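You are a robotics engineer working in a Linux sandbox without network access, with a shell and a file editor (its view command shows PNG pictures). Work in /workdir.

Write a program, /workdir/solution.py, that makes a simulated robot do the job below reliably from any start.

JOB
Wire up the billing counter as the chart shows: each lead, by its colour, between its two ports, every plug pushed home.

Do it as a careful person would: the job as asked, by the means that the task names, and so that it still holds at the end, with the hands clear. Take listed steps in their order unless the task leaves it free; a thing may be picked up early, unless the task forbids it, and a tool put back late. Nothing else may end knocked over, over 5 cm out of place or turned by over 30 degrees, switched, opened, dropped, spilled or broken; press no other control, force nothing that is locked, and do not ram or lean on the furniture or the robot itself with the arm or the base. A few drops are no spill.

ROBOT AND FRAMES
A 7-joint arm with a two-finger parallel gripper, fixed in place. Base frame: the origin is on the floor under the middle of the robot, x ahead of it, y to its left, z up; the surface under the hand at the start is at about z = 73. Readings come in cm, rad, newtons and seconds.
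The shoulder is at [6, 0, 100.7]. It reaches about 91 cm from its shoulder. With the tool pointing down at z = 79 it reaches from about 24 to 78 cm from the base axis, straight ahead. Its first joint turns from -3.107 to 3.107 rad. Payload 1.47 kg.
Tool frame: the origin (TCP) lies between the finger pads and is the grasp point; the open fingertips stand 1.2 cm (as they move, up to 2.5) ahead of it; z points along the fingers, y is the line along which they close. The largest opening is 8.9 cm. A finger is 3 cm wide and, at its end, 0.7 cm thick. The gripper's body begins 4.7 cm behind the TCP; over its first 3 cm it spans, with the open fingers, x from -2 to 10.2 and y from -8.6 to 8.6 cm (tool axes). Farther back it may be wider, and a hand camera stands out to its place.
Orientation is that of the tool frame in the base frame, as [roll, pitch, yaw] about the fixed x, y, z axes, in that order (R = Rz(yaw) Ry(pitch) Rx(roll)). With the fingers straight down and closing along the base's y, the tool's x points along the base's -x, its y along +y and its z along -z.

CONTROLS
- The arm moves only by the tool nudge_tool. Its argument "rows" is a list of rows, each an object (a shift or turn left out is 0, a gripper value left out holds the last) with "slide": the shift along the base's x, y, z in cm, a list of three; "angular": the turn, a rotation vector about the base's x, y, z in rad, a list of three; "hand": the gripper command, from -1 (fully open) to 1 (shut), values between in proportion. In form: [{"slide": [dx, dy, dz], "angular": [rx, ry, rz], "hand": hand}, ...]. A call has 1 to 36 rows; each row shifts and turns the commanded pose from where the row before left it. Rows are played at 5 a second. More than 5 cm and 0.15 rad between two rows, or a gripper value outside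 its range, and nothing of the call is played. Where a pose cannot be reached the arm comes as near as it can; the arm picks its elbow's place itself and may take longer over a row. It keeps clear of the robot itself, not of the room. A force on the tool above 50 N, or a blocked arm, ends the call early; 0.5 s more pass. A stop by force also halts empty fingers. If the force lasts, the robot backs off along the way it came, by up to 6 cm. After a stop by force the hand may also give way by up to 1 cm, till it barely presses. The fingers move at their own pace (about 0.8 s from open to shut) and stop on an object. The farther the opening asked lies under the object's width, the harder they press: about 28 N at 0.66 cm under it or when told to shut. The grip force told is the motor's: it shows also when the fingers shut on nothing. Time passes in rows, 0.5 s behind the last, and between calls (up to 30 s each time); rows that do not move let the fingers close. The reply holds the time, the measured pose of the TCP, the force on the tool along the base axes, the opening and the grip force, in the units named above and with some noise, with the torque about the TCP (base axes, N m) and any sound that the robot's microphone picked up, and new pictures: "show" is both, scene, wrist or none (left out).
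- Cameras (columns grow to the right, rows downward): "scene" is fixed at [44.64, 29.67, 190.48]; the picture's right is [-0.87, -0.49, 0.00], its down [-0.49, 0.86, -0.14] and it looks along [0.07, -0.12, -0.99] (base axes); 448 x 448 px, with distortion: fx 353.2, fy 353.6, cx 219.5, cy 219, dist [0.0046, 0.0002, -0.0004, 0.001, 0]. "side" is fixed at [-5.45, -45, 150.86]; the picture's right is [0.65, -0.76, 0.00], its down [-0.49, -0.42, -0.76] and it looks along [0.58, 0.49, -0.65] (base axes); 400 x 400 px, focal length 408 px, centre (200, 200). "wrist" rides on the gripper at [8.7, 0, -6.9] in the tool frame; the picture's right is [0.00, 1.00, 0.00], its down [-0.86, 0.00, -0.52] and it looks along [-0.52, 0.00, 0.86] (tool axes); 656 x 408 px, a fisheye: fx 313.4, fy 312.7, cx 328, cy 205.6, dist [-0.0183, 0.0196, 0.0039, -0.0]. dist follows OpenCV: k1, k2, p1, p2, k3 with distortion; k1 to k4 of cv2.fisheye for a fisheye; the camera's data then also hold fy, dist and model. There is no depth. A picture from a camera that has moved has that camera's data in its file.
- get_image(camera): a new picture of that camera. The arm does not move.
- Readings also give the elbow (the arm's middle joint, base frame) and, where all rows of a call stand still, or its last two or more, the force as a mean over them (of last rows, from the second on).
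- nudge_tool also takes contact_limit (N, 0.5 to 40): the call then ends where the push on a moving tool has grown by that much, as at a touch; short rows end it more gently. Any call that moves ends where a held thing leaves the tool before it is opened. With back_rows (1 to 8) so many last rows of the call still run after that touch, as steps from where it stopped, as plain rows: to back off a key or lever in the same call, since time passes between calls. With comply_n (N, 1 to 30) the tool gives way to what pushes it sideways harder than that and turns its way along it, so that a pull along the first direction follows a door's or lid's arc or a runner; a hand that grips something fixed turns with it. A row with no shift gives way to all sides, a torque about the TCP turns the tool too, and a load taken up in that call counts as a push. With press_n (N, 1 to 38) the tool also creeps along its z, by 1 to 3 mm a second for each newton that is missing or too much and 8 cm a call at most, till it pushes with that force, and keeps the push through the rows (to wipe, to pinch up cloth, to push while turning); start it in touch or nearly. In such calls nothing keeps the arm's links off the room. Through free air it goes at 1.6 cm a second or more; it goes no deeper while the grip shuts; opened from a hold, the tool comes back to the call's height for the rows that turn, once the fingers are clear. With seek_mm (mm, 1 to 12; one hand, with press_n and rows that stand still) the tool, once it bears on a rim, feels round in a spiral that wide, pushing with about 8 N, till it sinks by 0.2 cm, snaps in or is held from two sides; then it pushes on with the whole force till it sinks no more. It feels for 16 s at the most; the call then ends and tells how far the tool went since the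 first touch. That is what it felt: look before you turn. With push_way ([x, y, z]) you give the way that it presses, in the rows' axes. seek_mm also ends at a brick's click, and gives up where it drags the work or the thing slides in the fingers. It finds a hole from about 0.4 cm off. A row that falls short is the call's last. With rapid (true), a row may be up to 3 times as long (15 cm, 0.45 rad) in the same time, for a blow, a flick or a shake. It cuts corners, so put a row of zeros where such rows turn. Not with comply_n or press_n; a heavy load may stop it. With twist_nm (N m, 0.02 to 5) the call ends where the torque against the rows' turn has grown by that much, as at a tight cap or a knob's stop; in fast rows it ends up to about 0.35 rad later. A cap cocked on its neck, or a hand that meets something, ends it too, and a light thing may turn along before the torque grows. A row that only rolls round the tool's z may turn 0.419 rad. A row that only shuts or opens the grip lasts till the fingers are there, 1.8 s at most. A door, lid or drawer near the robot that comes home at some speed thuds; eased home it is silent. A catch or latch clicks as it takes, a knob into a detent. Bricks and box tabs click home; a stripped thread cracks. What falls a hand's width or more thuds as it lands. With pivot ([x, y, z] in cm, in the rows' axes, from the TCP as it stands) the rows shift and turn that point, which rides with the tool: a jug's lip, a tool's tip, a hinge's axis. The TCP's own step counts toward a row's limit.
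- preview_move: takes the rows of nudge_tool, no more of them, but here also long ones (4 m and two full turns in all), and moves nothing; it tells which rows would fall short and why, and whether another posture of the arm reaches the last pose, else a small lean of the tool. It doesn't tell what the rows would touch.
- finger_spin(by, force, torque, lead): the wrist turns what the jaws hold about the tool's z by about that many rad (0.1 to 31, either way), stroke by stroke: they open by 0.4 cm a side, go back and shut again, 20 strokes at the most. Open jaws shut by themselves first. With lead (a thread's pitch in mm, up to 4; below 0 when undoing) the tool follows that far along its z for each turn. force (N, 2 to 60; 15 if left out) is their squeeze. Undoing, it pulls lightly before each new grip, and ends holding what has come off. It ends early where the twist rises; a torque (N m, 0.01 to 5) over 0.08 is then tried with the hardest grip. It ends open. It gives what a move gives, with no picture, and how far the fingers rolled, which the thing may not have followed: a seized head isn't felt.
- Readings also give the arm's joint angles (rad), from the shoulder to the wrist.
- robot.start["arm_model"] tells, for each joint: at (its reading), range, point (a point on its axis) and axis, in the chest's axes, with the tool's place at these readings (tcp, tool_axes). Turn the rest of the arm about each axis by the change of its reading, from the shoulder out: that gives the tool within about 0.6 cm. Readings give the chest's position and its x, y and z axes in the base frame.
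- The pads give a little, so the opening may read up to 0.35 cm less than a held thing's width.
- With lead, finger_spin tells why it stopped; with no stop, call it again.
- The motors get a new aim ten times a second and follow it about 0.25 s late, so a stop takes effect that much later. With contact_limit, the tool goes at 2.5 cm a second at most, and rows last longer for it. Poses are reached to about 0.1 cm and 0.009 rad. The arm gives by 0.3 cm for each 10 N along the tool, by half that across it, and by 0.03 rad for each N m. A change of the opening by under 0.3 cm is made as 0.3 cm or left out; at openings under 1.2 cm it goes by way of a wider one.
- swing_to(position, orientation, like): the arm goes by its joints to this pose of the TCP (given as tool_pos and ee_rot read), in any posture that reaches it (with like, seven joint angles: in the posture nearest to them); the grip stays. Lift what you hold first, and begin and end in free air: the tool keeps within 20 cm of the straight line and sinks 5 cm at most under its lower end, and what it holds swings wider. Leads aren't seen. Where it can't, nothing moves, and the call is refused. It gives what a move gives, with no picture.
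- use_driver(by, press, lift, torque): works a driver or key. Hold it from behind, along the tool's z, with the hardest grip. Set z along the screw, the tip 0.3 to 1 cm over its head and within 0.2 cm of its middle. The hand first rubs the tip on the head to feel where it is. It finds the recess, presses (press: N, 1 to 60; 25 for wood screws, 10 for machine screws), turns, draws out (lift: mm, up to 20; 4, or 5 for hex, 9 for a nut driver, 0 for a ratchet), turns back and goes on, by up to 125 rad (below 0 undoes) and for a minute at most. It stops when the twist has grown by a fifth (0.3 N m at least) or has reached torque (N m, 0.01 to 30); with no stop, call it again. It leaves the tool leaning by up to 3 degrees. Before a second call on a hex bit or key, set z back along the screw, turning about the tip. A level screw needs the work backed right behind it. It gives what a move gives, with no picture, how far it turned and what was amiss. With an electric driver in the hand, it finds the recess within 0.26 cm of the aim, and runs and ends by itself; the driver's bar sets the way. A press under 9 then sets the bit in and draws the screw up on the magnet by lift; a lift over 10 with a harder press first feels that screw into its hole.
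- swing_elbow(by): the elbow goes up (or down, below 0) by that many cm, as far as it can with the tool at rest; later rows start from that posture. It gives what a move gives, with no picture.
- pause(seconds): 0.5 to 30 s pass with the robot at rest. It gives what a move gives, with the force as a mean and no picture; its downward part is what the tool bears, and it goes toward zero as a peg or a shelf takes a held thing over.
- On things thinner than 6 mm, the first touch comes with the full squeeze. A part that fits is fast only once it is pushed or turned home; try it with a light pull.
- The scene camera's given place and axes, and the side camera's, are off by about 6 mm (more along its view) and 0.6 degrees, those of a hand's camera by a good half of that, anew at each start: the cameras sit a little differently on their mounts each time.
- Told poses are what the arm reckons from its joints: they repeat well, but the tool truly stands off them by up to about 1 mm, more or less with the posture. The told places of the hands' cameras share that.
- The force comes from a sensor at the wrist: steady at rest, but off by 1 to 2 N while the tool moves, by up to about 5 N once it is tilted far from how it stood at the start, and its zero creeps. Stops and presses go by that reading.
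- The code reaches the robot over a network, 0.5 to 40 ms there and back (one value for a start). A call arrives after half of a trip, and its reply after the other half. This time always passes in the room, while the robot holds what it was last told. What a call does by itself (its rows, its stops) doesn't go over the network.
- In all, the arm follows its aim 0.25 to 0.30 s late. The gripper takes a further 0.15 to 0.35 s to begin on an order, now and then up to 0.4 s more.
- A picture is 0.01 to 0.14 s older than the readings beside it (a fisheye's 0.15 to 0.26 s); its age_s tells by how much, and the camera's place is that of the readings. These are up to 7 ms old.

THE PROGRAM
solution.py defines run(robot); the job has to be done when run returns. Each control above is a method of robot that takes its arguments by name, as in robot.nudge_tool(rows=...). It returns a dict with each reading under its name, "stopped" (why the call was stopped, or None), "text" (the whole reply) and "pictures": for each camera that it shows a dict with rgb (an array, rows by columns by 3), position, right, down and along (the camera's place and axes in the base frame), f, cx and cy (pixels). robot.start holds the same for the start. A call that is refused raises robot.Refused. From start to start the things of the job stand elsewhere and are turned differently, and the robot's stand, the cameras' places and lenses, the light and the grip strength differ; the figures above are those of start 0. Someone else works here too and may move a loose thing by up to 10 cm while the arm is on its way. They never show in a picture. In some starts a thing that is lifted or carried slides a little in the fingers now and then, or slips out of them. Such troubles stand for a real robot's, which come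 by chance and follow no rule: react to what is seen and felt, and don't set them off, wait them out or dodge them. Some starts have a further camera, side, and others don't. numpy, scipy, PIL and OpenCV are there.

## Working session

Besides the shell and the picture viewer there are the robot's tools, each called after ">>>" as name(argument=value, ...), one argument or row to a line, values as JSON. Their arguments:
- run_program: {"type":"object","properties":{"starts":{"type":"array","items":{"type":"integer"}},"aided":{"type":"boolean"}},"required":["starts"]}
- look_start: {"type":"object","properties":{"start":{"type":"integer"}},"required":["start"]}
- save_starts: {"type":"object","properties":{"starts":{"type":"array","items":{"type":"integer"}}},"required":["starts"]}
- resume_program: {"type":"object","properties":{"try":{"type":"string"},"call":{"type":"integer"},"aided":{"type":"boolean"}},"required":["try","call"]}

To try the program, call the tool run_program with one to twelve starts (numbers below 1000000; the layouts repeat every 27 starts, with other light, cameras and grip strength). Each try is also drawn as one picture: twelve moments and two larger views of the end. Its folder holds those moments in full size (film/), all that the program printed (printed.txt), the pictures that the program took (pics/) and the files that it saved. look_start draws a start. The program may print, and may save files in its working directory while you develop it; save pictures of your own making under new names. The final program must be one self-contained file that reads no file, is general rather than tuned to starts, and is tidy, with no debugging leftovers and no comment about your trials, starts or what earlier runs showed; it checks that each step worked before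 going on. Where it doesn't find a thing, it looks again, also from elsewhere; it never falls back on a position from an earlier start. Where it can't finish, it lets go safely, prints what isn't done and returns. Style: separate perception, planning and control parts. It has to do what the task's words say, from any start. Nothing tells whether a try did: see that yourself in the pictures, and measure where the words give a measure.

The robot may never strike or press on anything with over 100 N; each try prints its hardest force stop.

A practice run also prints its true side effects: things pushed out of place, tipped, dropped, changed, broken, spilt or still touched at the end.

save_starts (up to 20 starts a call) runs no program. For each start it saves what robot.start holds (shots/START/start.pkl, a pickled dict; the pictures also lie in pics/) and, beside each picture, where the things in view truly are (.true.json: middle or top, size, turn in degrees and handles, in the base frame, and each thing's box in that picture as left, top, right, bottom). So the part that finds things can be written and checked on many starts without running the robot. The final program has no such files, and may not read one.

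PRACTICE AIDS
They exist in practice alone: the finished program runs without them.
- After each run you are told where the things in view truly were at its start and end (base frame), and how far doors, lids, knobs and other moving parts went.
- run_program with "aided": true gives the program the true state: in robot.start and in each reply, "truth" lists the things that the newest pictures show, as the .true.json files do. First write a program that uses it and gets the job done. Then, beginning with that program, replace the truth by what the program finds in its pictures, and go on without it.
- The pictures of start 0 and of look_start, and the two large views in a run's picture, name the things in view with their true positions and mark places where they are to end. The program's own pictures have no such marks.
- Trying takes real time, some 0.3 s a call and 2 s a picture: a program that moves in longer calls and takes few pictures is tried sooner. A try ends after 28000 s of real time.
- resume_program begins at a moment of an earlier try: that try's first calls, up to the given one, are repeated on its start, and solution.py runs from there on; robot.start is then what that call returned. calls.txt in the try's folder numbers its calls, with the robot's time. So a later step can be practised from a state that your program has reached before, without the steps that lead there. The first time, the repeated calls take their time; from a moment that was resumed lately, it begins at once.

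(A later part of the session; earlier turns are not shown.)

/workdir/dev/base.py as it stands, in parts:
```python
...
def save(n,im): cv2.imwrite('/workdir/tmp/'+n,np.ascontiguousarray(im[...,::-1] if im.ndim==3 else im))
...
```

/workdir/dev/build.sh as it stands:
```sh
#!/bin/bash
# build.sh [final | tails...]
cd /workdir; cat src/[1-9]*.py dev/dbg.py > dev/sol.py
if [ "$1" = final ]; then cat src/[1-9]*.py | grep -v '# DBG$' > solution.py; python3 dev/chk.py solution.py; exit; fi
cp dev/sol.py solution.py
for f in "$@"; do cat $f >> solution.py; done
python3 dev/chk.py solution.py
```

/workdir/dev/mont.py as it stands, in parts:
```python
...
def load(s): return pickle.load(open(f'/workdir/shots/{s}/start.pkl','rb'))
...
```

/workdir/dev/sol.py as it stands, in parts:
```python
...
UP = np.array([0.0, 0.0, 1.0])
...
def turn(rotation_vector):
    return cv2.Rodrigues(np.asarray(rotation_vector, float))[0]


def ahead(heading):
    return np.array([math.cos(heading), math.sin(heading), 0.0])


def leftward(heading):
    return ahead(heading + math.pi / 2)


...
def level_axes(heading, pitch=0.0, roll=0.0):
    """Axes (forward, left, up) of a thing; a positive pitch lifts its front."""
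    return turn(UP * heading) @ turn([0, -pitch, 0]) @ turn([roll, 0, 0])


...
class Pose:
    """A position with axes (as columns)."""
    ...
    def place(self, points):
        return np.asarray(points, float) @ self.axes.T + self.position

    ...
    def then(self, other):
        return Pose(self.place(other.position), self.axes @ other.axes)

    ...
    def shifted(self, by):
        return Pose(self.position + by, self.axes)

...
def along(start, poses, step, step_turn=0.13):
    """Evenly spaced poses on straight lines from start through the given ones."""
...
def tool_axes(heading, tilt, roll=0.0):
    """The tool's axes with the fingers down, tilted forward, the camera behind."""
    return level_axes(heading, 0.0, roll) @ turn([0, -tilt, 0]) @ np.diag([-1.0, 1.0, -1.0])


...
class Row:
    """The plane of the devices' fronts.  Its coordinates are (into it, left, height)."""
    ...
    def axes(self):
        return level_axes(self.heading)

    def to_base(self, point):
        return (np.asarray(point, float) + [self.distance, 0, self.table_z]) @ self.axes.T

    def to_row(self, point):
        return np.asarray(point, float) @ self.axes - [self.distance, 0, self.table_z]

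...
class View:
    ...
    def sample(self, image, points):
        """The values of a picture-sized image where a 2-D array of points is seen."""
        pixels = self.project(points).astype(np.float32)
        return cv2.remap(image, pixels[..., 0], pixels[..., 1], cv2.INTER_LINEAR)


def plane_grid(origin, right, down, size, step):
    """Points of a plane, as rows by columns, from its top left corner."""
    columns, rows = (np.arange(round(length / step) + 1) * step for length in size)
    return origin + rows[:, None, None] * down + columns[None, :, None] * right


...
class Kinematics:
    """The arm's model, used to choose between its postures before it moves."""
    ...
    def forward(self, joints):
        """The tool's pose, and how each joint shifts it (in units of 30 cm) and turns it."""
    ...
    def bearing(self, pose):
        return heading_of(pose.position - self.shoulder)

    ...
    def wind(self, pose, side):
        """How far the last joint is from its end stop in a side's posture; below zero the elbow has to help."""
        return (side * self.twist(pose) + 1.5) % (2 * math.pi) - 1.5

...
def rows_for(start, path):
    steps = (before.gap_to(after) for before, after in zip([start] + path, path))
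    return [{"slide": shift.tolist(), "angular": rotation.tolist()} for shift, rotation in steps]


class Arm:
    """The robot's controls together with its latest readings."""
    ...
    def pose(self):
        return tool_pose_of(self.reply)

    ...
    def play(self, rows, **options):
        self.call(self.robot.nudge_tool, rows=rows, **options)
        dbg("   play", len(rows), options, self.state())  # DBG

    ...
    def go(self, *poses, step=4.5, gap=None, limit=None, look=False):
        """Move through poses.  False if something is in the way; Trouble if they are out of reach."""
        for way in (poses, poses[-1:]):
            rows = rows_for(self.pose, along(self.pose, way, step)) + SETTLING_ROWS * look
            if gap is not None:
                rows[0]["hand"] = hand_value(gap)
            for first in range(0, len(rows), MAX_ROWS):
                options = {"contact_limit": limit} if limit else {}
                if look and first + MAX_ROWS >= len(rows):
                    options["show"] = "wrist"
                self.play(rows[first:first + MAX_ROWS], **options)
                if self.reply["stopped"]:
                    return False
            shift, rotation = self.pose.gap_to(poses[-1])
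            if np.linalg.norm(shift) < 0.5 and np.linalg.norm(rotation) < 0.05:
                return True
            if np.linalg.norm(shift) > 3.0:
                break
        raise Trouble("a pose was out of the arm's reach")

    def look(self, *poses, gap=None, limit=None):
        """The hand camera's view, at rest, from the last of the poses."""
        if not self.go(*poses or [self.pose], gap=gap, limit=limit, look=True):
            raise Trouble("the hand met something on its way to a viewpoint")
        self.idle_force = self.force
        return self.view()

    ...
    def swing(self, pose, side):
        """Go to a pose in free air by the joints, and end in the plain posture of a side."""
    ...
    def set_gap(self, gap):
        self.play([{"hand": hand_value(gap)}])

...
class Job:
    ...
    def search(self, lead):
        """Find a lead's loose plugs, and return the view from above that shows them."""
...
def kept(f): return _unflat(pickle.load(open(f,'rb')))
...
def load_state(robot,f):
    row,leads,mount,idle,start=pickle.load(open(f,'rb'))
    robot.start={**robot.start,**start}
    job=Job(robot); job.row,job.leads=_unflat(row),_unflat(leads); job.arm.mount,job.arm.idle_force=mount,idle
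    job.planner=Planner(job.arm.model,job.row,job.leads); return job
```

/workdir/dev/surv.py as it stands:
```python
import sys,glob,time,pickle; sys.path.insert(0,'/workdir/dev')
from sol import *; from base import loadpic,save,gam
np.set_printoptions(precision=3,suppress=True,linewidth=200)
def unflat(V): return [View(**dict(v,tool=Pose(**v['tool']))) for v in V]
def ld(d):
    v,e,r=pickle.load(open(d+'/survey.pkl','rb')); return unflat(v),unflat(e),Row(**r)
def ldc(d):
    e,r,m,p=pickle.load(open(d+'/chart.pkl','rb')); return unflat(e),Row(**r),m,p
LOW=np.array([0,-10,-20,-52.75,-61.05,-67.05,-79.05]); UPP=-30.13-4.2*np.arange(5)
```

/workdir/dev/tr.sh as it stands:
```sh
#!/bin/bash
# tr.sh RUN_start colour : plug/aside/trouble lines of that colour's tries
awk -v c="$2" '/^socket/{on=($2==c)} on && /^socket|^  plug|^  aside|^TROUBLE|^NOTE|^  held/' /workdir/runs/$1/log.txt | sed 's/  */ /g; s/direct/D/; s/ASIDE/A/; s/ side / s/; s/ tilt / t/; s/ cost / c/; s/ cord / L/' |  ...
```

>>> run_program(
  starts=[7],
)

```text
start 7: the program ran to its end; ended at 53 s after 39 calls; force stops 0; side effects: none; picture: runs/023_start7/film.png
truly, at the start (base frame, cm): yellow lead middle [-2.5, 60.3, 73.3]; yellow plug middle [8.6, 69.2, 73.7], turned -66.0 degrees; yellow plug middle [11.6, 62.7, 73.7], turned -66.0 degrees; blue lead middle [19.5, 47.6, 73.3]; blue plug middle [27.4, 59.3, 73.6], turned -49.0 degrees; blue plug middle [32.1, 53.8, 73.6], turned -49.0 degrees; purple lead middle [26.7, 35.9, 73.3]; purple plug middle [34.1, 47.9, 73.6], turned -46.0 degrees; purple plug middle [39.1, 42.6, 73.6], turned -46.0 degrees; green lead middle [37.2, 27.5, 73.3]; green plug middle [42.5, 40.7, 73.7], turned -37.0 degrees; green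 plug middle [48.3, 36.4, 73.7], turned -37.0 degrees; red lead middle [47.4, 13.6, 73.3]; red plug middle [53.8, 26.1, 73.7], turned -42.0 degrees; red plug middle [59.1, 21.3, 73.7], turned -42.0 degrees; orange lead middle [62.4, -5.0, 73.3]
truly, at the end (base frame, cm): yellow lead middle [-2.5, 60.3, 73.3]; yellow plug middle [8.6, 69.2, 73.7], turned -66.0 degrees; yellow plug middle [11.6, 62.7, 73.7], turned -66.0 degrees; blue lead middle [19.5, 47.6, 73.3]; blue plug middle [27.4, 59.3, 73.6], turned -49.0 degrees; blue plug middle [32.1, 53.8, 73.6], turned -49.0 degrees; purple lead middle [26.7, 35.9, 73.3]; purple plug middle [34.1, 47.9, 73.6], turned -46.0 degrees; purple plug middle [39.1, 42.6, 73.6], turned -46.0 degrees; green lead middle [37.2, 27.5, 73.3]; green plug middle [42.5, 40.7, 73.7], turned -37.0 degrees; green plug middle [48.3, 36.4, 73.7], turned -37.0 degrees; red lead middle [47.4, 13.6, 73.3]; red plug middle [53.8, 26.1, 73.7], turned -42.0 degrees; red plug middle [59.1, 21.3, 73.7], turned -42.0 degrees; orange lead middle [62.4, -5.0, 73.3]
52 87 None -0.2 -0.2 [ 1.88  0.33 -1.09  2.23  0.44  0.56  3.05] [  7.  13. 128.]  []
52 87 None -0.35 -0.35 [ 2.04  0.51 -1.27  2.19  0.67  0.65  3.06] [  3.  16. 126.]  []
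52 87 None -0.5 -0.44 [ 2.1   0.65 -1.36  2.17  0.81  0.73  3.06] [  1.  19. 123.]  []
52 87 None -0.6 -0.44 [ 2.1   0.65 -1.36  2.17  0.81  0.73  3.06] [  1.  19. 123.]  []
52 87 None -0.7 -0.44 [ 2.1   0.65 -1.36  2.17  0.81  0.73  3.06] [  1.  19. 123.]  []
elbow -0.44 [ 2.1   0.65 -1.36  2.17  0.81  0.73  3.06] [  1.  19. 123.]  []
52 87 None -0.7 -0.44 [ 2.1   0.65 -1.36  2.17  0.81  0.73  3.06] [  1.  19. 123.]  []
elbow -0.44 [ 2.1   0.65 -1.36  2.17  0.81  0.73  3.06] [  1.  19. 123.]  []
52 87 None -0.7 -0.44 [ 2.1   0.65 -1.36  2.17  0.81  0.73  3.06] [  1.  19. 123.]  []
52 87 6 -0.2 -0.2 [ 1.88  0.33 -1.09  2.23  0.44  0.55  3.05] [  7.  12. 128.]  []
52 87 6 -0.35 -0.35 [ 2.04  0.51 -1.28  2.2   0.67  0.64  3.06] [  3.  16. 126.]  []
52 87 6 -0.5 -0.44 [ 2.1   0.66 -1.36  2.16  0.82  0.74  3.06] [  1.  19. 123.]  []
52 87 6 -0.6 -0.44 [ 2.1   0.66 -1.36  2.16  0.82  0.74  3.06] [  1.  19. 123.]  []
52 87 6 -0.7 -0.44 [ 2.1   0.66 -1.36  2.16  0.82  0.74  3.06] [  1.  19. 123.]  []
elbow -0.44 [ 2.1   0.66 -1.36  2.16  0.82  0.74  3.06] [  1.  19. 123.]  []
52 87 6 -0.7 -0.44 [ 2.1   0.66 -1.36  2.16  0.82  0.74  3.06] [  1.  19. 123.]  []
elbow -0.44 [ 2.1   0.66 -1.36  2.16  0.82  0.74  3.06] [  1.  19. 123.]  []
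52 87 6 -0.7 -0.44 [ 2.1   0.66 -1.36  2.16  0.82  0.74  3.06] [  1.  19. 123.]  []
45 80 6 -0.2 -0.19 [ 1.76  0.23 -0.9   2.52  0.42  0.26  3.06] [  8.  10. 128.]  []
45 80 6 -0.35 -0.35 [ 2.02  0.37 -1.12  2.48  0.67  0.34  3.06] [  5.  14. 127.]  []
45 80 6 -0.5 -0.5 [ 2.17  0.56 -1.25  2.44  0.91  0.46  3.06] [  1.  17. 125.]  []
45 80 6 -0.6 -0.51 [ 2.18  0.58 -1.26  2.44  0.93  0.48  3.06] [  0.  17. 124.]  []
45 80 6 -0.7 -0.51 [ 2.18  0.58 -1.26  2.44  0.93  0.48  3.06] [  0.  17. 124.]  []
elbow -0.51 [ 2.18  0.58 -1.26  2.44  0.93  0.48  3.06] [  0.  17. 124.]  []
45 80 6 -0.7 -0.51 [ 2.18  0.58 -1.26  2.44  0.93  0.48  3.06] [  0.  17. 124.]  []
elbow -0.51 [ 2.18  0.58 -1.26  2.44  0.93  0.48  3.06] [  0.  17. 124.]  []
45 80 6 -0.7 -0.51 [ 2.18  0.58 -1.26  2.44  0.93  0.48  3.06] [  0.  17. 124.]  []
```

```bash
cd /workdir/dev; cat > t3.py <<'E'
from surv import *
import re
st=pickle.load(open('/workdir/shots/7/start.pkl','rb')); M=Kinematics(st)
def pts(q):
    link=Pose(np.zeros(3),np.eye(3)); P=[]
    for point,d,a in zip(M.points,M.directions,q-M.zero):
        P.append(link.place(point)); R=turn(d*a); link=link.then(Pose(point-R@point,R))
    return P
def sw(q):
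    P=pts(q); s,e,w=P[1],P[3],P[5]; ax=(w-s)/np.linalg.norm(w-s)
    u=UP-ax*(UP@ax); u/=np.linalg.norm(u); v=np.cross(ax,u); return math.atan2((e-s)@v,(e-s)@u),e,w
for q in ([2.13,0.58,-0.94,1.9,0.58,0.71,3.06],[2.1,0.65,-1.36,2.17,0.81,0.73,3.06],[2.18,0.58,-1.26,2.44,0.93,0.48,3.06],[2.15,0.56,-0.97,1.9,0.59,0.73,3.06],[3.06,-1.29,-1.58,1.67,-1.61,1.49,-1.65]):
    print(sw(np.array(q)))
R=[]
for f in glob.glob('/workdir/runs/02[012]_*/log.txt'):
    for l in open(f):
        m=re.search(r' q\[(.*?)\]',l)
        if m:
            q=np.array(m.group(1).split(),float)
            if abs(q[6])>3.0:
                t=M.forward(q)[0]; R.append((M.wind(t,1 if q[6]<0 else -1),sw(q)[0],np.linalg.norm((t.position-M.shoulder)[:2]),t.position[2],M.bearing(t),q[0],q[6]))
R=np.array(sorted(R)); print(R[:60:3])
E
python3 t3.py
```

```text
(-0.4664874545082907, array([ -0.319,  18.069, 123.519]), array([ 15.534,  45.894, 109.113]))
(-0.648576319590348, array([  1.019,  18.666, 123.368]), array([ 29.785,  32.735, 108.959]))
(-0.5494246150994702, array([  0.123,  17.143, 124.336]), array([ 24.542,  28.785, 101.947]))
(-0.4639544349374288, array([ -0.291,  17.514, 123.956]), array([ 15.749,  45.613, 110.311]))
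(1.3474318641105791, array([ 34.479,   2.951, 108.785]), array([ 41.552,  37.334, 109.669]))
[[-0.502  0.946 62.49  76.189  0.701 -0.21  -3.03 ]
 [-0.496  0.956 62.177 78.643  0.697 -0.24  -3.04 ]
 [-0.494  0.651 52.658 81.37  -0.491 -1.66  -3.06 ]
 [-0.471  0.959 60.701 89.241  0.741 -0.33  -3.06 ]
 [-0.456  0.661 54.431 79.048 -0.462 -1.51  -3.01 ]
 [-0.442  0.682 56.688 79.26  -0.442 -1.44  -3.01 ]
 [-0.408  0.721 56.752 89.026 -0.408 -1.59  -3.03 ]
 [-0.379  0.819 65.747 89.059  1.504  0.68  -3.06 ]
 [-0.367  0.59  55.522 88.744  0.766 -0.38  -3.06 ]
 [-0.347  0.632 61.678 88.931  0.854 -0.04  -3.07 ]
 [-0.338  0.776 67.788 78.838  1.551  0.86  -3.01 ]
 [-0.333  0.421 56.197 81.084  0.455 -0.39  -3.06 ]
 [-0.319  0.692 68.414 75.976  1.413  0.8   -3.02 ]
 [-0.314  0.687 68.225 77.954  1.419  0.79  -3.02 ]
 [-0.312  0.501 56.451 89.065  0.839 -0.22  -3.06 ]
 [-0.306  0.53  60.048 88.618  0.832 -0.07  -3.06 ]
 [-0.3    0.582 61.437 88.938  0.484 -0.43  -3.02 ]
 [-0.29   0.646 67.757 88.763  1.492  0.83  -3.07 ]
 [-0.284 -0.464 59.233 88.263  1.27   2.15   3.06 ]
 [-0.278 -0.471 58.895 89.067  0.371  1.29   3.06 ]]
```

```bash
cd /workdir/dev; cat > tail_x.py <<'E'

def run(robot):
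    a=Arm(robot); M=a.model
    def P(r,z,w,side,b,tilt=0.25): return Pose(M.shoulder*[1,1,0]+r*ahead(b)+UP*z,tool_axes(b-side*w,tilt))
    def show(s,side): print(s,round(M.wind(a.pose,side),2),a.joints,np.round(a.reply['elbow']))
    for r,z,side,b in ((52,87,-1,0.785),(58,82,-1,0.35),(64,82,-1,0.35),(50,82,-1,0.0),(50,82,1,0.0),(50,82,1,-0.6),(44,82,1,0.3)):
        a.swing(P(36,97,0.3,side,b),side); a.go(P(r,z+3,0.3,side,b))
        rows=rows_for(a.pose,along(a.pose,[P(r,z+3,-0.8,side,b)],2))
        if b>0.7: 
            t=robot.preview_move(rows=rows); print({k:v for k,v in t.items() if k!='pictures'})
        a.play(rows); show(f'{r} {z} {side} {b}',side)
        a.go(P(r,z+3,0.3,side,b)); a.go(P(36,97,0.3,side,b))
E
cd ..; bash dev/build.sh dev/tail_x.py
```

```text
unused ['load_state']
```

>>> run_program(
  starts=[7],
)

```text
start 7: the program ran to its end; ended at 97 s after 36 calls; force stops 0; side effects: none; picture: runs/024_start7/film.png
truly, at the start (base frame, cm): yellow lead middle [-2.5, 60.3, 73.3]; yellow plug middle [8.6, 69.2, 73.7], turned -66.0 degrees; yellow plug middle [11.6, 62.7, 73.7], turned -66.0 degrees; blue lead middle [19.5, 47.6, 73.3]; blue plug middle [27.4, 59.3, 73.6], turned -49.0 degrees; blue plug middle [32.1, 53.8, 73.6], turned -49.0 degrees; purple lead middle [26.7, 35.9, 73.3]; purple plug middle [34.1, 47.9, 73.6], turned -46.0 degrees; purple plug middle [39.1, 42.6, 73.6], turned -46.0 degrees; green lead middle [37.2, 27.5, 73.3]; green plug middle [42.5, 40.7, 73.7], turned -37.0 degrees; green plug middle [48.3, 36.4, 73.7], turned -37.0 degrees; red lead middle [47.4, 13.6, 73.3]; red plug middle [53.8, 26.1, 73.7], turned -42.0 degrees; red plug middle [59.1, 21.3, 73.7], turned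 -42.0 degrees; orange lead middle [62.4, -5.0, 73.3]
truly, at the end (base frame, cm): yellow lead middle [-2.5, 60.3, 73.3]; yellow plug middle [8.6, 69.2, 73.7], turned -66.0 degrees; yellow plug middle [11.6, 62.7, 73.7], turned -66.0 degrees; blue lead middle [19.5, 47.6, 73.3]; blue plug middle [27.4, 59.3, 73.6], turned -49.0 degrees; blue plug middle [32.1, 53.8, 73.6], turned -49.0 degrees; purple lead middle [26.7, 35.9, 73.3]; purple plug middle [34.1, 47.9, 73.6], turned -46.0 degrees; purple plug middle [39.1, 42.6, 73.6], turned -46.0 degrees; green lead middle [37.2, 27.5, 73.3]; green plug middle [42.5, 40.7, 73.7], turned -37.0 degrees; green plug middle [48.3, 36.4, 73.7], turned -37.0 degrees; red lead middle [47.4, 13.6, 73.3]; red plug middle [53.8, 26.1, 73.7], turned -42.0 degrees; red plug middle [59.1, 21.3, 73.7], turned -42.0 degrees; orange lead middle [62.4, -5.0, 73.3]
{'stopped': None, 'text': "would fall short: row 6, 7, 8, 9 (row 6: the arm would meet the robot's body; short by 0.0 cm and 0.07 rad; another posture of the arm reaches the last pose)", 'would fall short': "row 6, 7, 8, 9 (row 6: the arm would meet the robot's body; short by 0.0 cm and 0.07 rad; another posture of the arm reaches the last pose)"}
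52 87 -1 0.785 -0.37 [ 2.15  0.62 -1.45  2.15  0.77  0.8   3.01] [  1.  17. 124.]
58 82 -1 0.35 -0.62 [ 1.5   1.54 -1.71  1.86  1.53  1.45  3.06] [ 13.  29. 102.]
64 82 -1 0.35 -0.54 [ 1.33  1.48 -1.65  1.6   1.5   1.4   3.05] [ 18.  27. 104.]
50 82 -1 0.0 -0.7 [ 1.38  1.49 -1.7   2.15  1.45  1.39  3.06] [ 17.  28. 104.]
50 82 1 0.0 -0.7 [-1.39  1.49  1.7   2.16 -1.45  1.39 -3.06] [ 16. -28. 104.]
50 82 1 -0.6 -0.7 [-1.99  1.52  1.72  2.16 -1.47  1.41 -3.06] [ -1. -29. 103.]
44 82 1 0.3 -0.75 [ 1.92 -1.68 -1.35  2.36 -1.51  1.55 -3.06] [ 21. -26.  99.]
```

```bash
cd /workdir; bash dev/tr.sh 022_start20 red | grep -v held | tail -n +3 | head -24; bash dev/tr.sh 022_start15 blue | grep -v held | head -16
```

```text
 plug [-14.29 -22.36] 0.16 0.89 L26 -> -34 A c11.4 at -4.5 w0.4 o1.6 s-1 t0.00 k 52
 plug [-15.66 -15.21] 0.19 0.88 L26 -> -2 D c2.2 at -0.6 w1.4 o2.3 s-1 t0.25 k 53
 plug [-15.66 -15.21] 0.19 0.88 L26 -> -34 D c1.9 at -0.6 w1.4 o2.3 s-1 t0.25 k 54
 plug [-15.63 -15.19] 0.19 0.89 L26 -> -2 A c13.8 at -12.5 w0.4 o1.6 s-1 t0.00 k 55
 plug [-15.58 -15.23] 0.18 0.82 L26 -> -2 A c13.6 at -11.5 w0.4 o1.6 s-1 t0.00 k 56
 aside to [ -9.5 -11.96 0.7 ] 0.07
socket red 2 try 2 625.7
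 plug [-14.26 -22.39] 0.24 0.91 L26 -> -2 A c11.4 at -4.5 w0.4 o1.6 s-1 t0.00 k 58
 plug [-14.26 -22.39] 0.24 0.91 L26 -> -34 A c11.4 at -4.5 w0.4 o1.6 s-1 t0.00 k 59
 plug [ -9.54 -16.25] -0.09 0.84 L8 -> -2 D c29.4 at -0.6 w1.4 o3.0 s-1 t0.25 k 60
 plug [ -9.54 -16.25] -0.09 0.84 L8 -> -34 D c29.1 at -0.6 w1.4 o3.0 s-1 t0.25 k 61
 plug [-14.23 -22.32] 0.24 0.89 L26 -> -34 A c11.4 at -4.5 w0.4 o1.6 s-1 t0.00 k 62
 aside to [ -9.5 -26.96 0.7 ] -0.21
socket red 2 try 3 670.9
 plug [ -9.49 -27.16] -0.04 0.89 L26 -> -2 D c3.4 at -1.4 w1.4 o2.3 s-1 t0.25 k 64
 plug [ -9.49 -27.16] -0.04 0.89 L26 -> -34 D c3.1 at -1.4 w1.4 o2.3 s-1 t0.25 k 65
 plug [ -9.66 -16.27] -0.11 0.8 L26 -> -2 A c15.2 at -14.4 w0.4 o1.6 s-1 t0.00 k 66
 plug [ -9.66 -16.27] -0.11 0.8 L26 -> -34 A c15.2 at -14.4 w0.4 o1.6 s-1 t0.00 k 67
 plug [ -9.4 -27.09] -0.03 0.89 L26 -> -34 A c12.9 at -5.5 w0.4 o1.6 s-1 t0.00 k 68
 plug [ -9.38 -27.11] -0.03 0.88 L26 -> -34 A c14.2 at -13.4 w0.4 o1.6 s-1 t0.00 k 69
 plug [ -9.32 -27.15] -0.04 0.85 L26 -> -34 A c12.2 at -4.5 w0.4 o1.6 s-1 t0.00 k 70
 aside to [-15.5 -19.46 0.7 ] 0.43
socket red 2 try 4 831.6
 plug [-14.45 -18.64] 0.39 0.86 L26 -> -2 D c3.2 at -1.4 w1.4 o3.0 s-1 t0.25 k 83
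socket blue 2 try 1 871.3
 plug [-7.46 20.44] 1.15 0.61 L26 -> 40 A c6.9 at 0.0 w2.2 o3.1 s-1 t0.50 k 78
 plug [-7.46 20.44] 1.15 0.61 L26 -> 10 A c6.9 at 0.0 w2.2 o3.1 s-1 t0.50 k 79
 plug [-7.54 18.37] -1.63 0.6 L2 -> 40 A c42.1 at 0.0 w2.2 o3.1 s-1 t0.50 k 80
 plug [-7.54 18.37] -1.63 0.6 L2 -> 10 A c42.1 at 0.0 w2.2 o3.1 s-1 t0.50 k 81
TROUBLE the blue plug was not where it had been seen
socket blue 2 try 2 896.3
 plug [-7.49 20.53] 1.06 0.79 L26 -> 40 A c30.7 at 0.9 w2.2 o3.1 s-1 t0.50 k 82
 plug [-7.49 20.53] 1.06 0.79 L26 -> 10 D c29.3 at -0.3 w2.2 o3.1 s-1 t0.52 k 83
 plug [-7.2 18.28] -0.94 0.62 L0 -> 40 D c50.3 at -0.3 w2.2 o3.1 s1 t0.52 k 84
 plug [-7.2 18.28] -0.94 0.62 L0 -> 10 D c50.3 at -0.3 w2.2 o3.1 s1 t0.52 k 85
TROUBLE the blue plug was not where it had been seen
socket blue 2 try 3 935.9
 plug [-7.49 20.53] 1.12 0.71 L26 -> 40 A c21.0 at 0.9 w2.2 o3.1 s-1 t0.50 k 86
 plug [-7.49 20.53] 1.12 0.71 L26 -> 10 A c21.0 at 0.9 w2.2 o3.1 s-1 t0.50 k 87
TROUBLE the blue plug was not where it had been seen
```

```bash
cd /workdir/dev; python3 kv.py 3 0.75 022_start20:52,55,60,68 022_start15:78,86 022_start19:40,44,47; bash tr.sh 022_start19 orange | grep -v held | sed -n 7,22p
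```

```text
socket orange 1 try 1 625.6
 plug [ -6.11 -31.9 ] -0.56 0.88 L26 -> -22 A c12.1 at -6.5 w0.4 o1.6 s1 t0.00 k 48
 plug [ -6.2 -31.76] -0.57 0.89 L26 -> -22 A c13.3 at -10.5 w0.4 o1.6 s1 t0.00 k 49
 plug [ -6.15 -31.8 ] -0.57 0.89 L26 -> -22 A c13.2 at -10.5 w0.4 o1.6 s1 t0.00 k 50
 aside to [ -6.5 -22.47 0.6 ] -0.11
socket orange 1 try 2 679.5
 plug [-10.91 -26.08] -1.55 0.83 L26 -> -22 A c12.3 at -7.5 w0.4 o1.6 s1 t0.00 k 52
 plug [-10.84 -26.93] -1.31 0.76 L26 -> -22 A c28.8 at -4.5 w0.4 o1.6 s1 t0.00 k 53
 plug [-10.76 -26.63] -1.43 0.82 L26 -> -22 A c11.4 at -4.5 w0.4 o1.6 s1 t0.00 k 54
 plug [-11. -26.8] -1.27 0.8 L26 -> -22 A c11.4 at -4.5 w0.4 o1.6 s1 t0.00 k 55
 aside to [ -6.5 -17.97 0.6 ] 0.69
NOTE pull [ 2. -4. -0.]
TROUBLE the lead caught on something
socket orange 1 try 3 737.5
 plug [ -9.79 -26.58] -1.12 0.75 L26 -> -22 A c13.2 at -10.5 w0.4 o1.6 s1 t0.00 k 56
 plug [ -9.99 -27.95] -1.07 0.79 L26 -> -22 A c14.2 at -13.3 w0.4 o1.6 s1 t0.00 k 57
```

View /workdir/tmp/s.png

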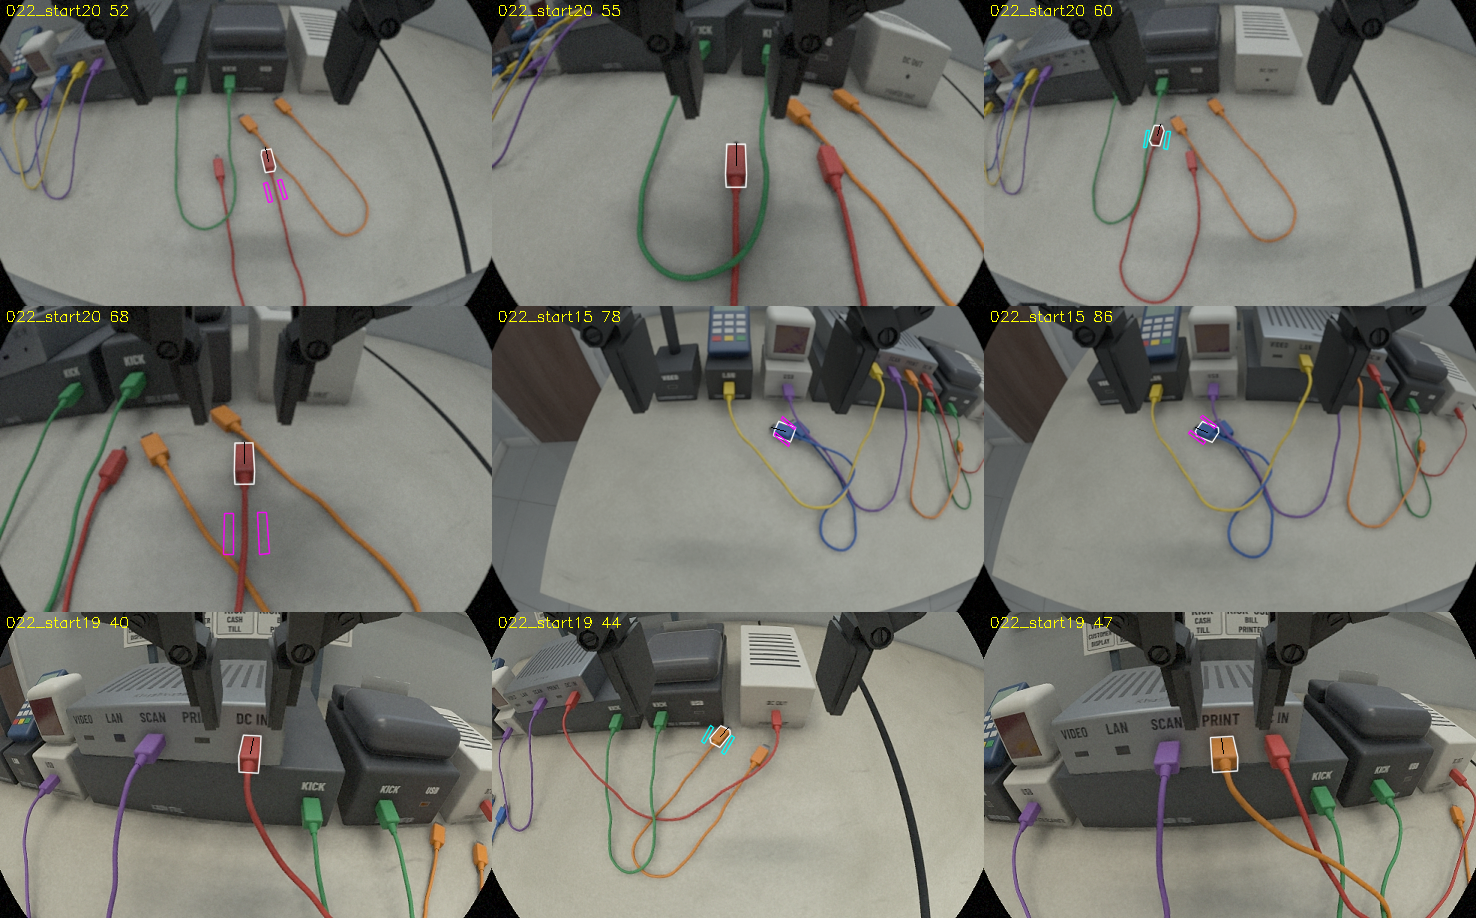

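```bash
cd /workdir/dev; cat > t4.py <<'E'
from surv import *
import re,os
cases=[]
for d in sorted(glob.glob('/workdir/runs/02[012]_start*')):
    L=open(d+'/log.txt').read().split('\n'); first=False; ks=[]; prev_play=False
    for i,l in enumerate(L):
        if l.startswith('socket'): first=l.split()[3:5]==['try','1']; seen=0; ov=None; done=False
        if l.startswith('  plug') and first and not done:
            k=int(l.split()[-1])
            if L[i-1].startswith('   play') and 'contact_limit' in L[i-1]:
                done=True; c=float(l.split('cost')[1].split()[0]) if 'cost' in l else 99
                if c>6.2: cases.append((d,ov,k,l))
            else: ov=k
pickle.dump(cases,open('/workdir/tmp/cases.pkl','wb'))
ims=[]
for n,(d,ov,k,l) in enumerate(cases):
    v,p,g,cl=kept(glob.glob(f'{d}/k{k:03d}_*')[0])
    lv=Pose(p.pose.position,level_axes(p.heading))
    grid=plane_grid(lv.place([4,4,0]),-lv.axes[:,1],-lv.axes[:,0],(8,11),0.05)
    im=gam(v.sample(v.rgb,grid)).copy()
    w=p.kind.width/2+.45
    for s in (1,-1): cv2.rectangle(im,(int(80+s*w*20),int(80-0.9*20)),(int(80+s*(w+.6)*20),int(80+2.1*20)),(0,255,255),1)
    cv2.putText(im,f'{n} {d.split("start")[1]}:{k}',(2,12),0,0.4,(255,0,255),1); ims.append(im)
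print(len(ims))
while len(ims)%9: ims.append(ims[0]*0)
save('s.png',np.vstack([np.hstack(ims[i:i+9]) for i in range(0,len(ims),9)]))
E
python3 t4.py
```

```text
47
```

View /workdir/tmp/s.png

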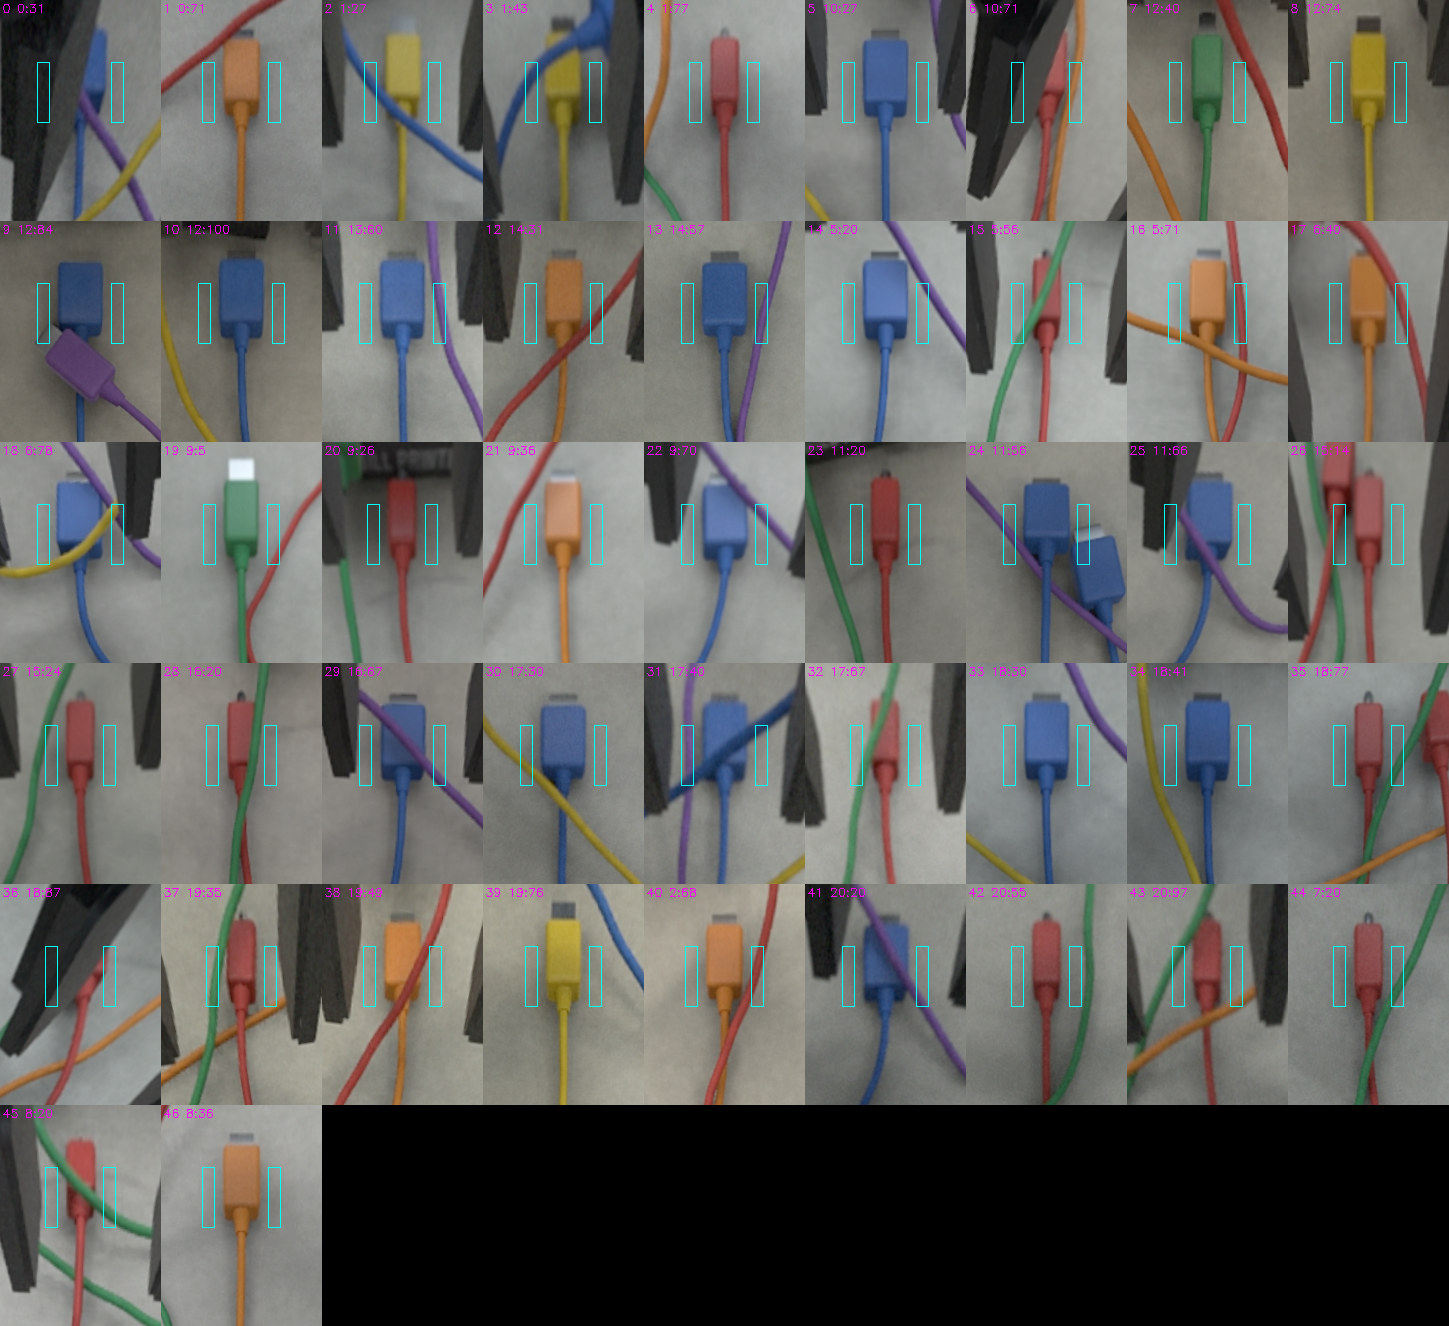

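```bash
cd /workdir/dev; cat > seq.py <<'E'
from surv import *
# seq.py cols RUN_start:colour[:from[:to]] ... : top-down overview of each try (row frame), with target of the aside
cols=int(sys.argv[1]); ims=[]; S=0.125
for a in sys.argv[2:]:
    run,col,*rg=a.split(':'); d='/workdir/runs/'+run; L=open(d+'/log.txt').read().split('\n')
    w=[l for l in L if l.startswith('survey')][-1].split(); row=Row(float(w[1]),float(w[2])); T=[]
    for l in L:
        if l.startswith('socket'): on=l.split()[1].startswith(col); T+=[dict(ks=[],note='')]*on
        elif T and on:
            if l.startswith('  plug'): T[-1]['ks'].append(int(l.split()[-1]))
            if l.startswith('  aside'): T[-1]['to']=np.array(l.split('[')[1].split(']')[0].split(),float)
            if l.startswith('TROUBLE'): T[-1]['note']=' '.join(l.split()[-3:])
    lo,hi=(list(map(int,rg))+[0,99][len(rg):]); mid=None
    for n,t in list(enumerate(T))[lo:hi]:
        if not t['ks']: continue
        v=kept(glob.glob(f"{d}/k{t['ks'][0]:03d}_*")[0])[0]; _,p,g,_=kept(glob.glob(f"{d}/k{t['ks'][-1]:03d}_*")[0])
        if mid is None: mid=row.to_row(p.pose.position)[1]
        o=np.array([2,mid+22,0.5]); grid=plane_grid(row.to_base(o),-leftward(row.heading),-ahead(row.heading),(44,36),S)
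        im=gam(v.sample(v.rgb,grid)).copy(); px=lambda q:tuple(int(x) for x in ((o-q)[[1,0]]/S))
        cv2.circle(im,px(row.to_row(p.pose.position)),16,(255,255,255),1)
        if g: cv2.drawMarker(im,px(row.to_row(g.spot.position)),(0,255,255) if g.direct else (255,0,255),1,9,2)
        if 'to' in t: cv2.arrowedLine(im,px(row.to_row(p.pose.position)),px(t['to']),(0,0,0),1,tipLength=0.1)
        cv2.putText(im,f"{run[9:]} {col} {n} k{t['ks'][0]} {t['note']}",(2,12),0,0.42,(0,255,255),1); ims.append(im)
while len(ims)%cols: ims.append(ims[0]*0)
save('s.png',np.vstack([np.hstack(ims[i:i+cols]) for i in range(0,len(ims),cols)]))
E
python3 seq.py 4 022_start17:bl:0:7 022_start15:or:0:5 022_start19:or:1:5
```

```text
(no output)
```

View /workdir/tmp/s.png

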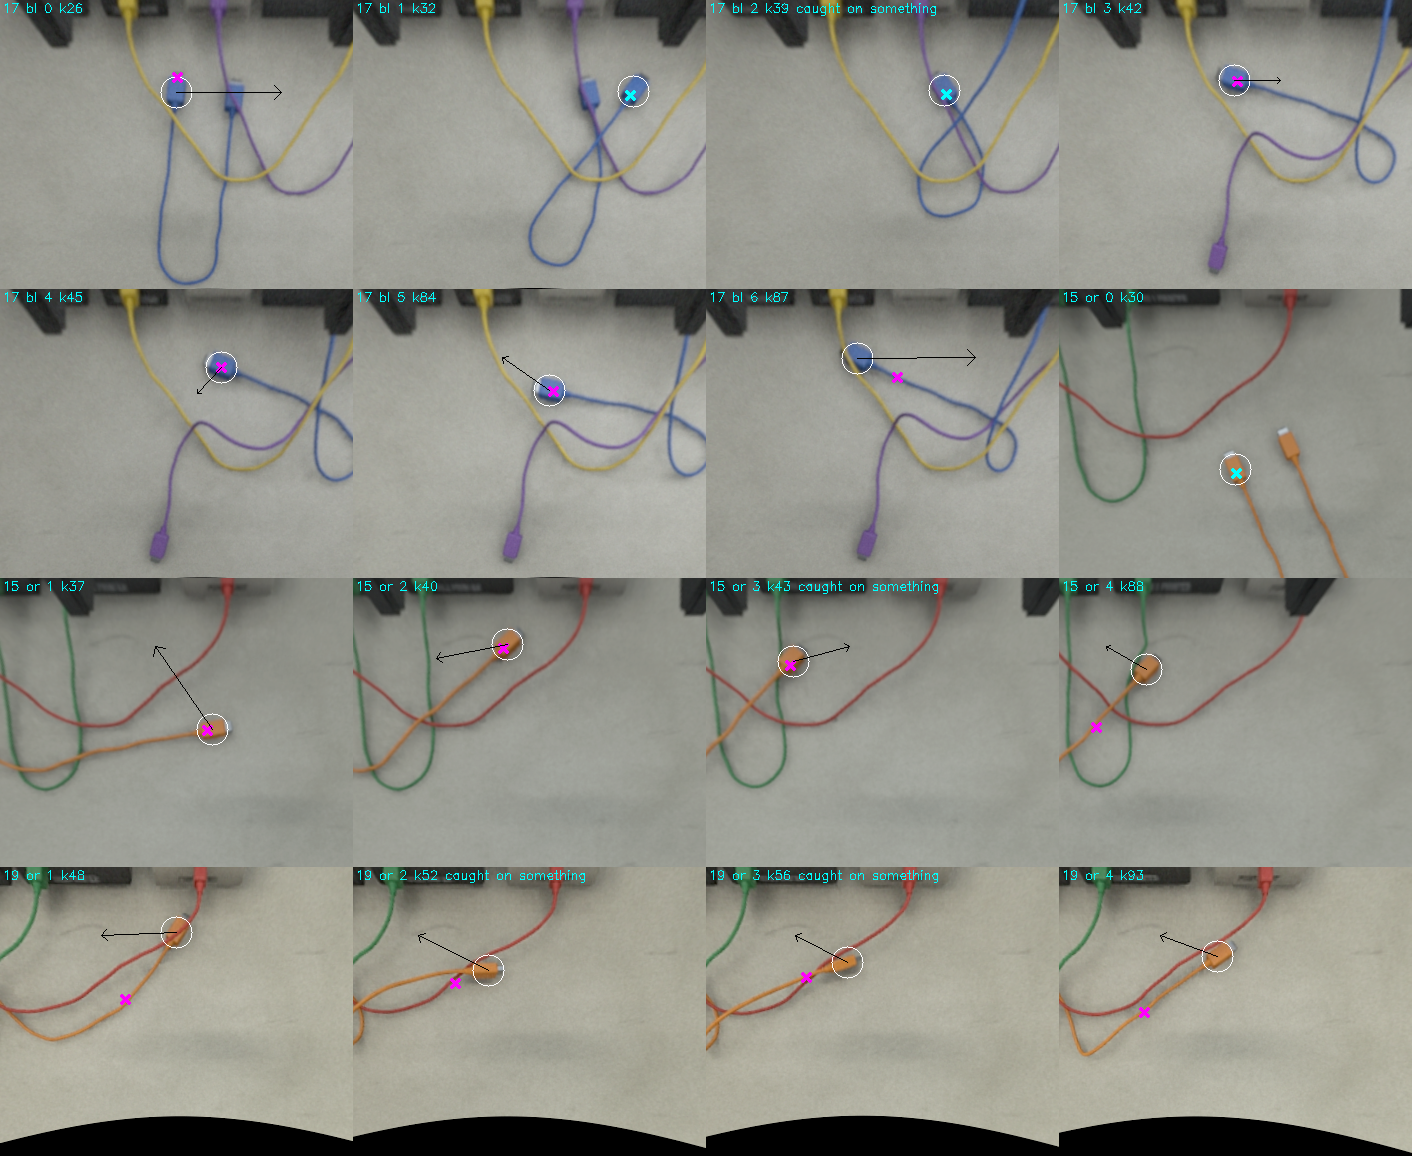

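```bash
cd /workdir/dev; cat > t5.py <<'E'
from surv import *
from scipy.spatial.distance import cdist
OFF=dict(blue=(0,-30.13),yellow=(-10,-34.33),purple=(-20,-38.53),green=(-52.75,-61.05),orange=(-42.73,-67.05),red=(-46.93,-79.05))
def arch(l,r):
    span=l-r; t=np.linspace(0,1,80); t=(1-np.cos(np.pi*t))/2
    D=math.sqrt(20.5**2-span**2/4)
    return np.column_stack([-4-D*np.sin(np.pi*t).clip(0)**np.clip(span/27,.3,1.15),l-span*t])
cases={(c[0],c[2]):n for n,c in enumerate(pickle.load(open('/workdir/tmp/cases.pkl','rb')))}
buried={0,2,3,6,11,12,13,15,16,17,18,22,24,25,26,27,28,29,30,31,32,35,36,37,38,40,41,43,44,45,42}
R=[]
for d in sorted(glob.glob('/workdir/runs/02[012]_start*')):
    L=open(d+'/log.txt').read().split('\n'); w=[l for l in L if l.startswith('survey')][-1].split(); row=Row(float(w[1]),float(w[2]))
    seat=[(l.split()[3],kept(glob.glob(f"{d}/k{int(l.split()[-1]):03d}_*")[0])[1]) for l in L if l.startswith('  seated')][:1]
    if not seat: continue
    c,p=seat[0]; lat=row.to_row(p.pose.position); hi=lat[2]>7
    o=OFF[c]; cand=[lat[1]-x for x in o]
    k0=cand[(1 if c in('blue','yellow','purple') else 0) if hi else (0 if c in('blue','yellow','purple') else 1)] if c!='green' else min(cand,key=lambda x:abs(x-(44.5 if row.heading<.3 else 37)))
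    cnt={}; first=False
    for i,l in enumerate(L):
        if l.startswith('socket'): first=l.split()[3:5]==['try','1']; done=False; col=l.split()[1]
        if l.startswith('  seated') and float(l.split()[2])>.55: cnt[l.split()[3]]=cnt.get(l.split()[3],0)+1
        if l.startswith('  plug') and first and not done and 'contact_limit' in L[i-1]:
            done=True; k=int(l.split()[-1]); w=l.replace('[',' ').replace(']',' ').split(); x,y,h=map(float,w[1:4])
            seg=np.array([x,y])+np.linspace(1,-2,5)[:,None]*ahead(h)[:2]
            A=[(cdist(seg,arch(*(np.array(OFF[c])+k0))).min(),c) for c in cnt if cnt[c]>=2 and c!=col]
            if A: R.append((round(min(A)[0],1),'B' if cases.get((d,k)) in buried else '.',col[:2],min(A)[1][:2],cases.get((d,k))))
R.sort(key=lambda r:r[0])
print(' '.join(f'{r[0]}{r[1]}'+(f'{r[2]}/{r[3]}#{r[4]}' if r[1]=='B' and r[0]>2.5 else '') for r in R if r[0]<5.5 or r[1]=='B'),len(R))
E
python3 t5.py
```

```text
0.1. 0.1B 0.1B 0.2B 0.2. 0.2B 0.2. 0.3. 0.3. 0.3B 0.3B 0.3B 0.3B 0.3B 0.3B 0.3B 0.3B 0.3B 0.4. 0.4B 0.5. 0.5B 0.6. 0.6B 0.7. 0.7. 0.8B 0.8. 0.8. 0.9B 1.0. 1.0B 1.1B 1.1B 1.2B 1.2B 1.2B 1.2B 1.3B 1.3. 1.3. 1.5. 1.6. 1.7. 1.8. 1.8. 1.9. 1.9. 1.9. 1.9. 2.0. 2.0. 2.2. 2.2. 2.3. 2.4. 2.4. 2.5. 2.6. 2.6. 2.6. 2.7. 2.7. 2.8. 2.8. 2.8. 2.8. 2.8. 2.8. 2.9. 2.9. 2.9Bre/gr#45 3.0. 3.1. 3.1Bre/gr#6 3.1Bre/gr#26 3.3. 3.3. 3.4. 3.4. 3.4. 3.5. 3.5. 3.5. 3.5. 3.6. 3.6. 3.7. 4.1. 4.2Bor/gr#12 4.2. 4.4. 4.8. 5.0. 5.0. 5.0. 5.0. 5.1. 5.2. 5.3. 5.4. 8.2Bbl/pu#13 197
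```

```bash
cd /workdir; grep -E " 283.4 s" runs/022_start16/calls.txt; ls runs/022_start16/s2*.pkl; cd dev; cat > tail_x.py <<'E'

def run(robot):
    job=load_state(robot,'/workdir/runs/022_start16/s283.4.pkl'); a=job.arm
    def show(w): print(w,a.pose.position,a.force,a.gap,(a.reply['stopped'] or '')[:50])
    a.set_gap(8.9); a.look(); show('open')
    a.go(a.pose.shifted(np.array([-5,0,3.])),limit=5,look=True); show('back')
    a.go(a.pose.shifted(np.array([-5,0,3.])),limit=5,look=True); show('back')
    a.look()
E
cd ..; bash dev/build.sh dev/tail_x.py
```

```text
124 283.4 s nudge_tool
runs/022_start16/s235.9.pkl
runs/022_start16/s283.4.pkl
runs/022_start16/s288.4.pkl
runs/022_start16/s291.6.pkl
```

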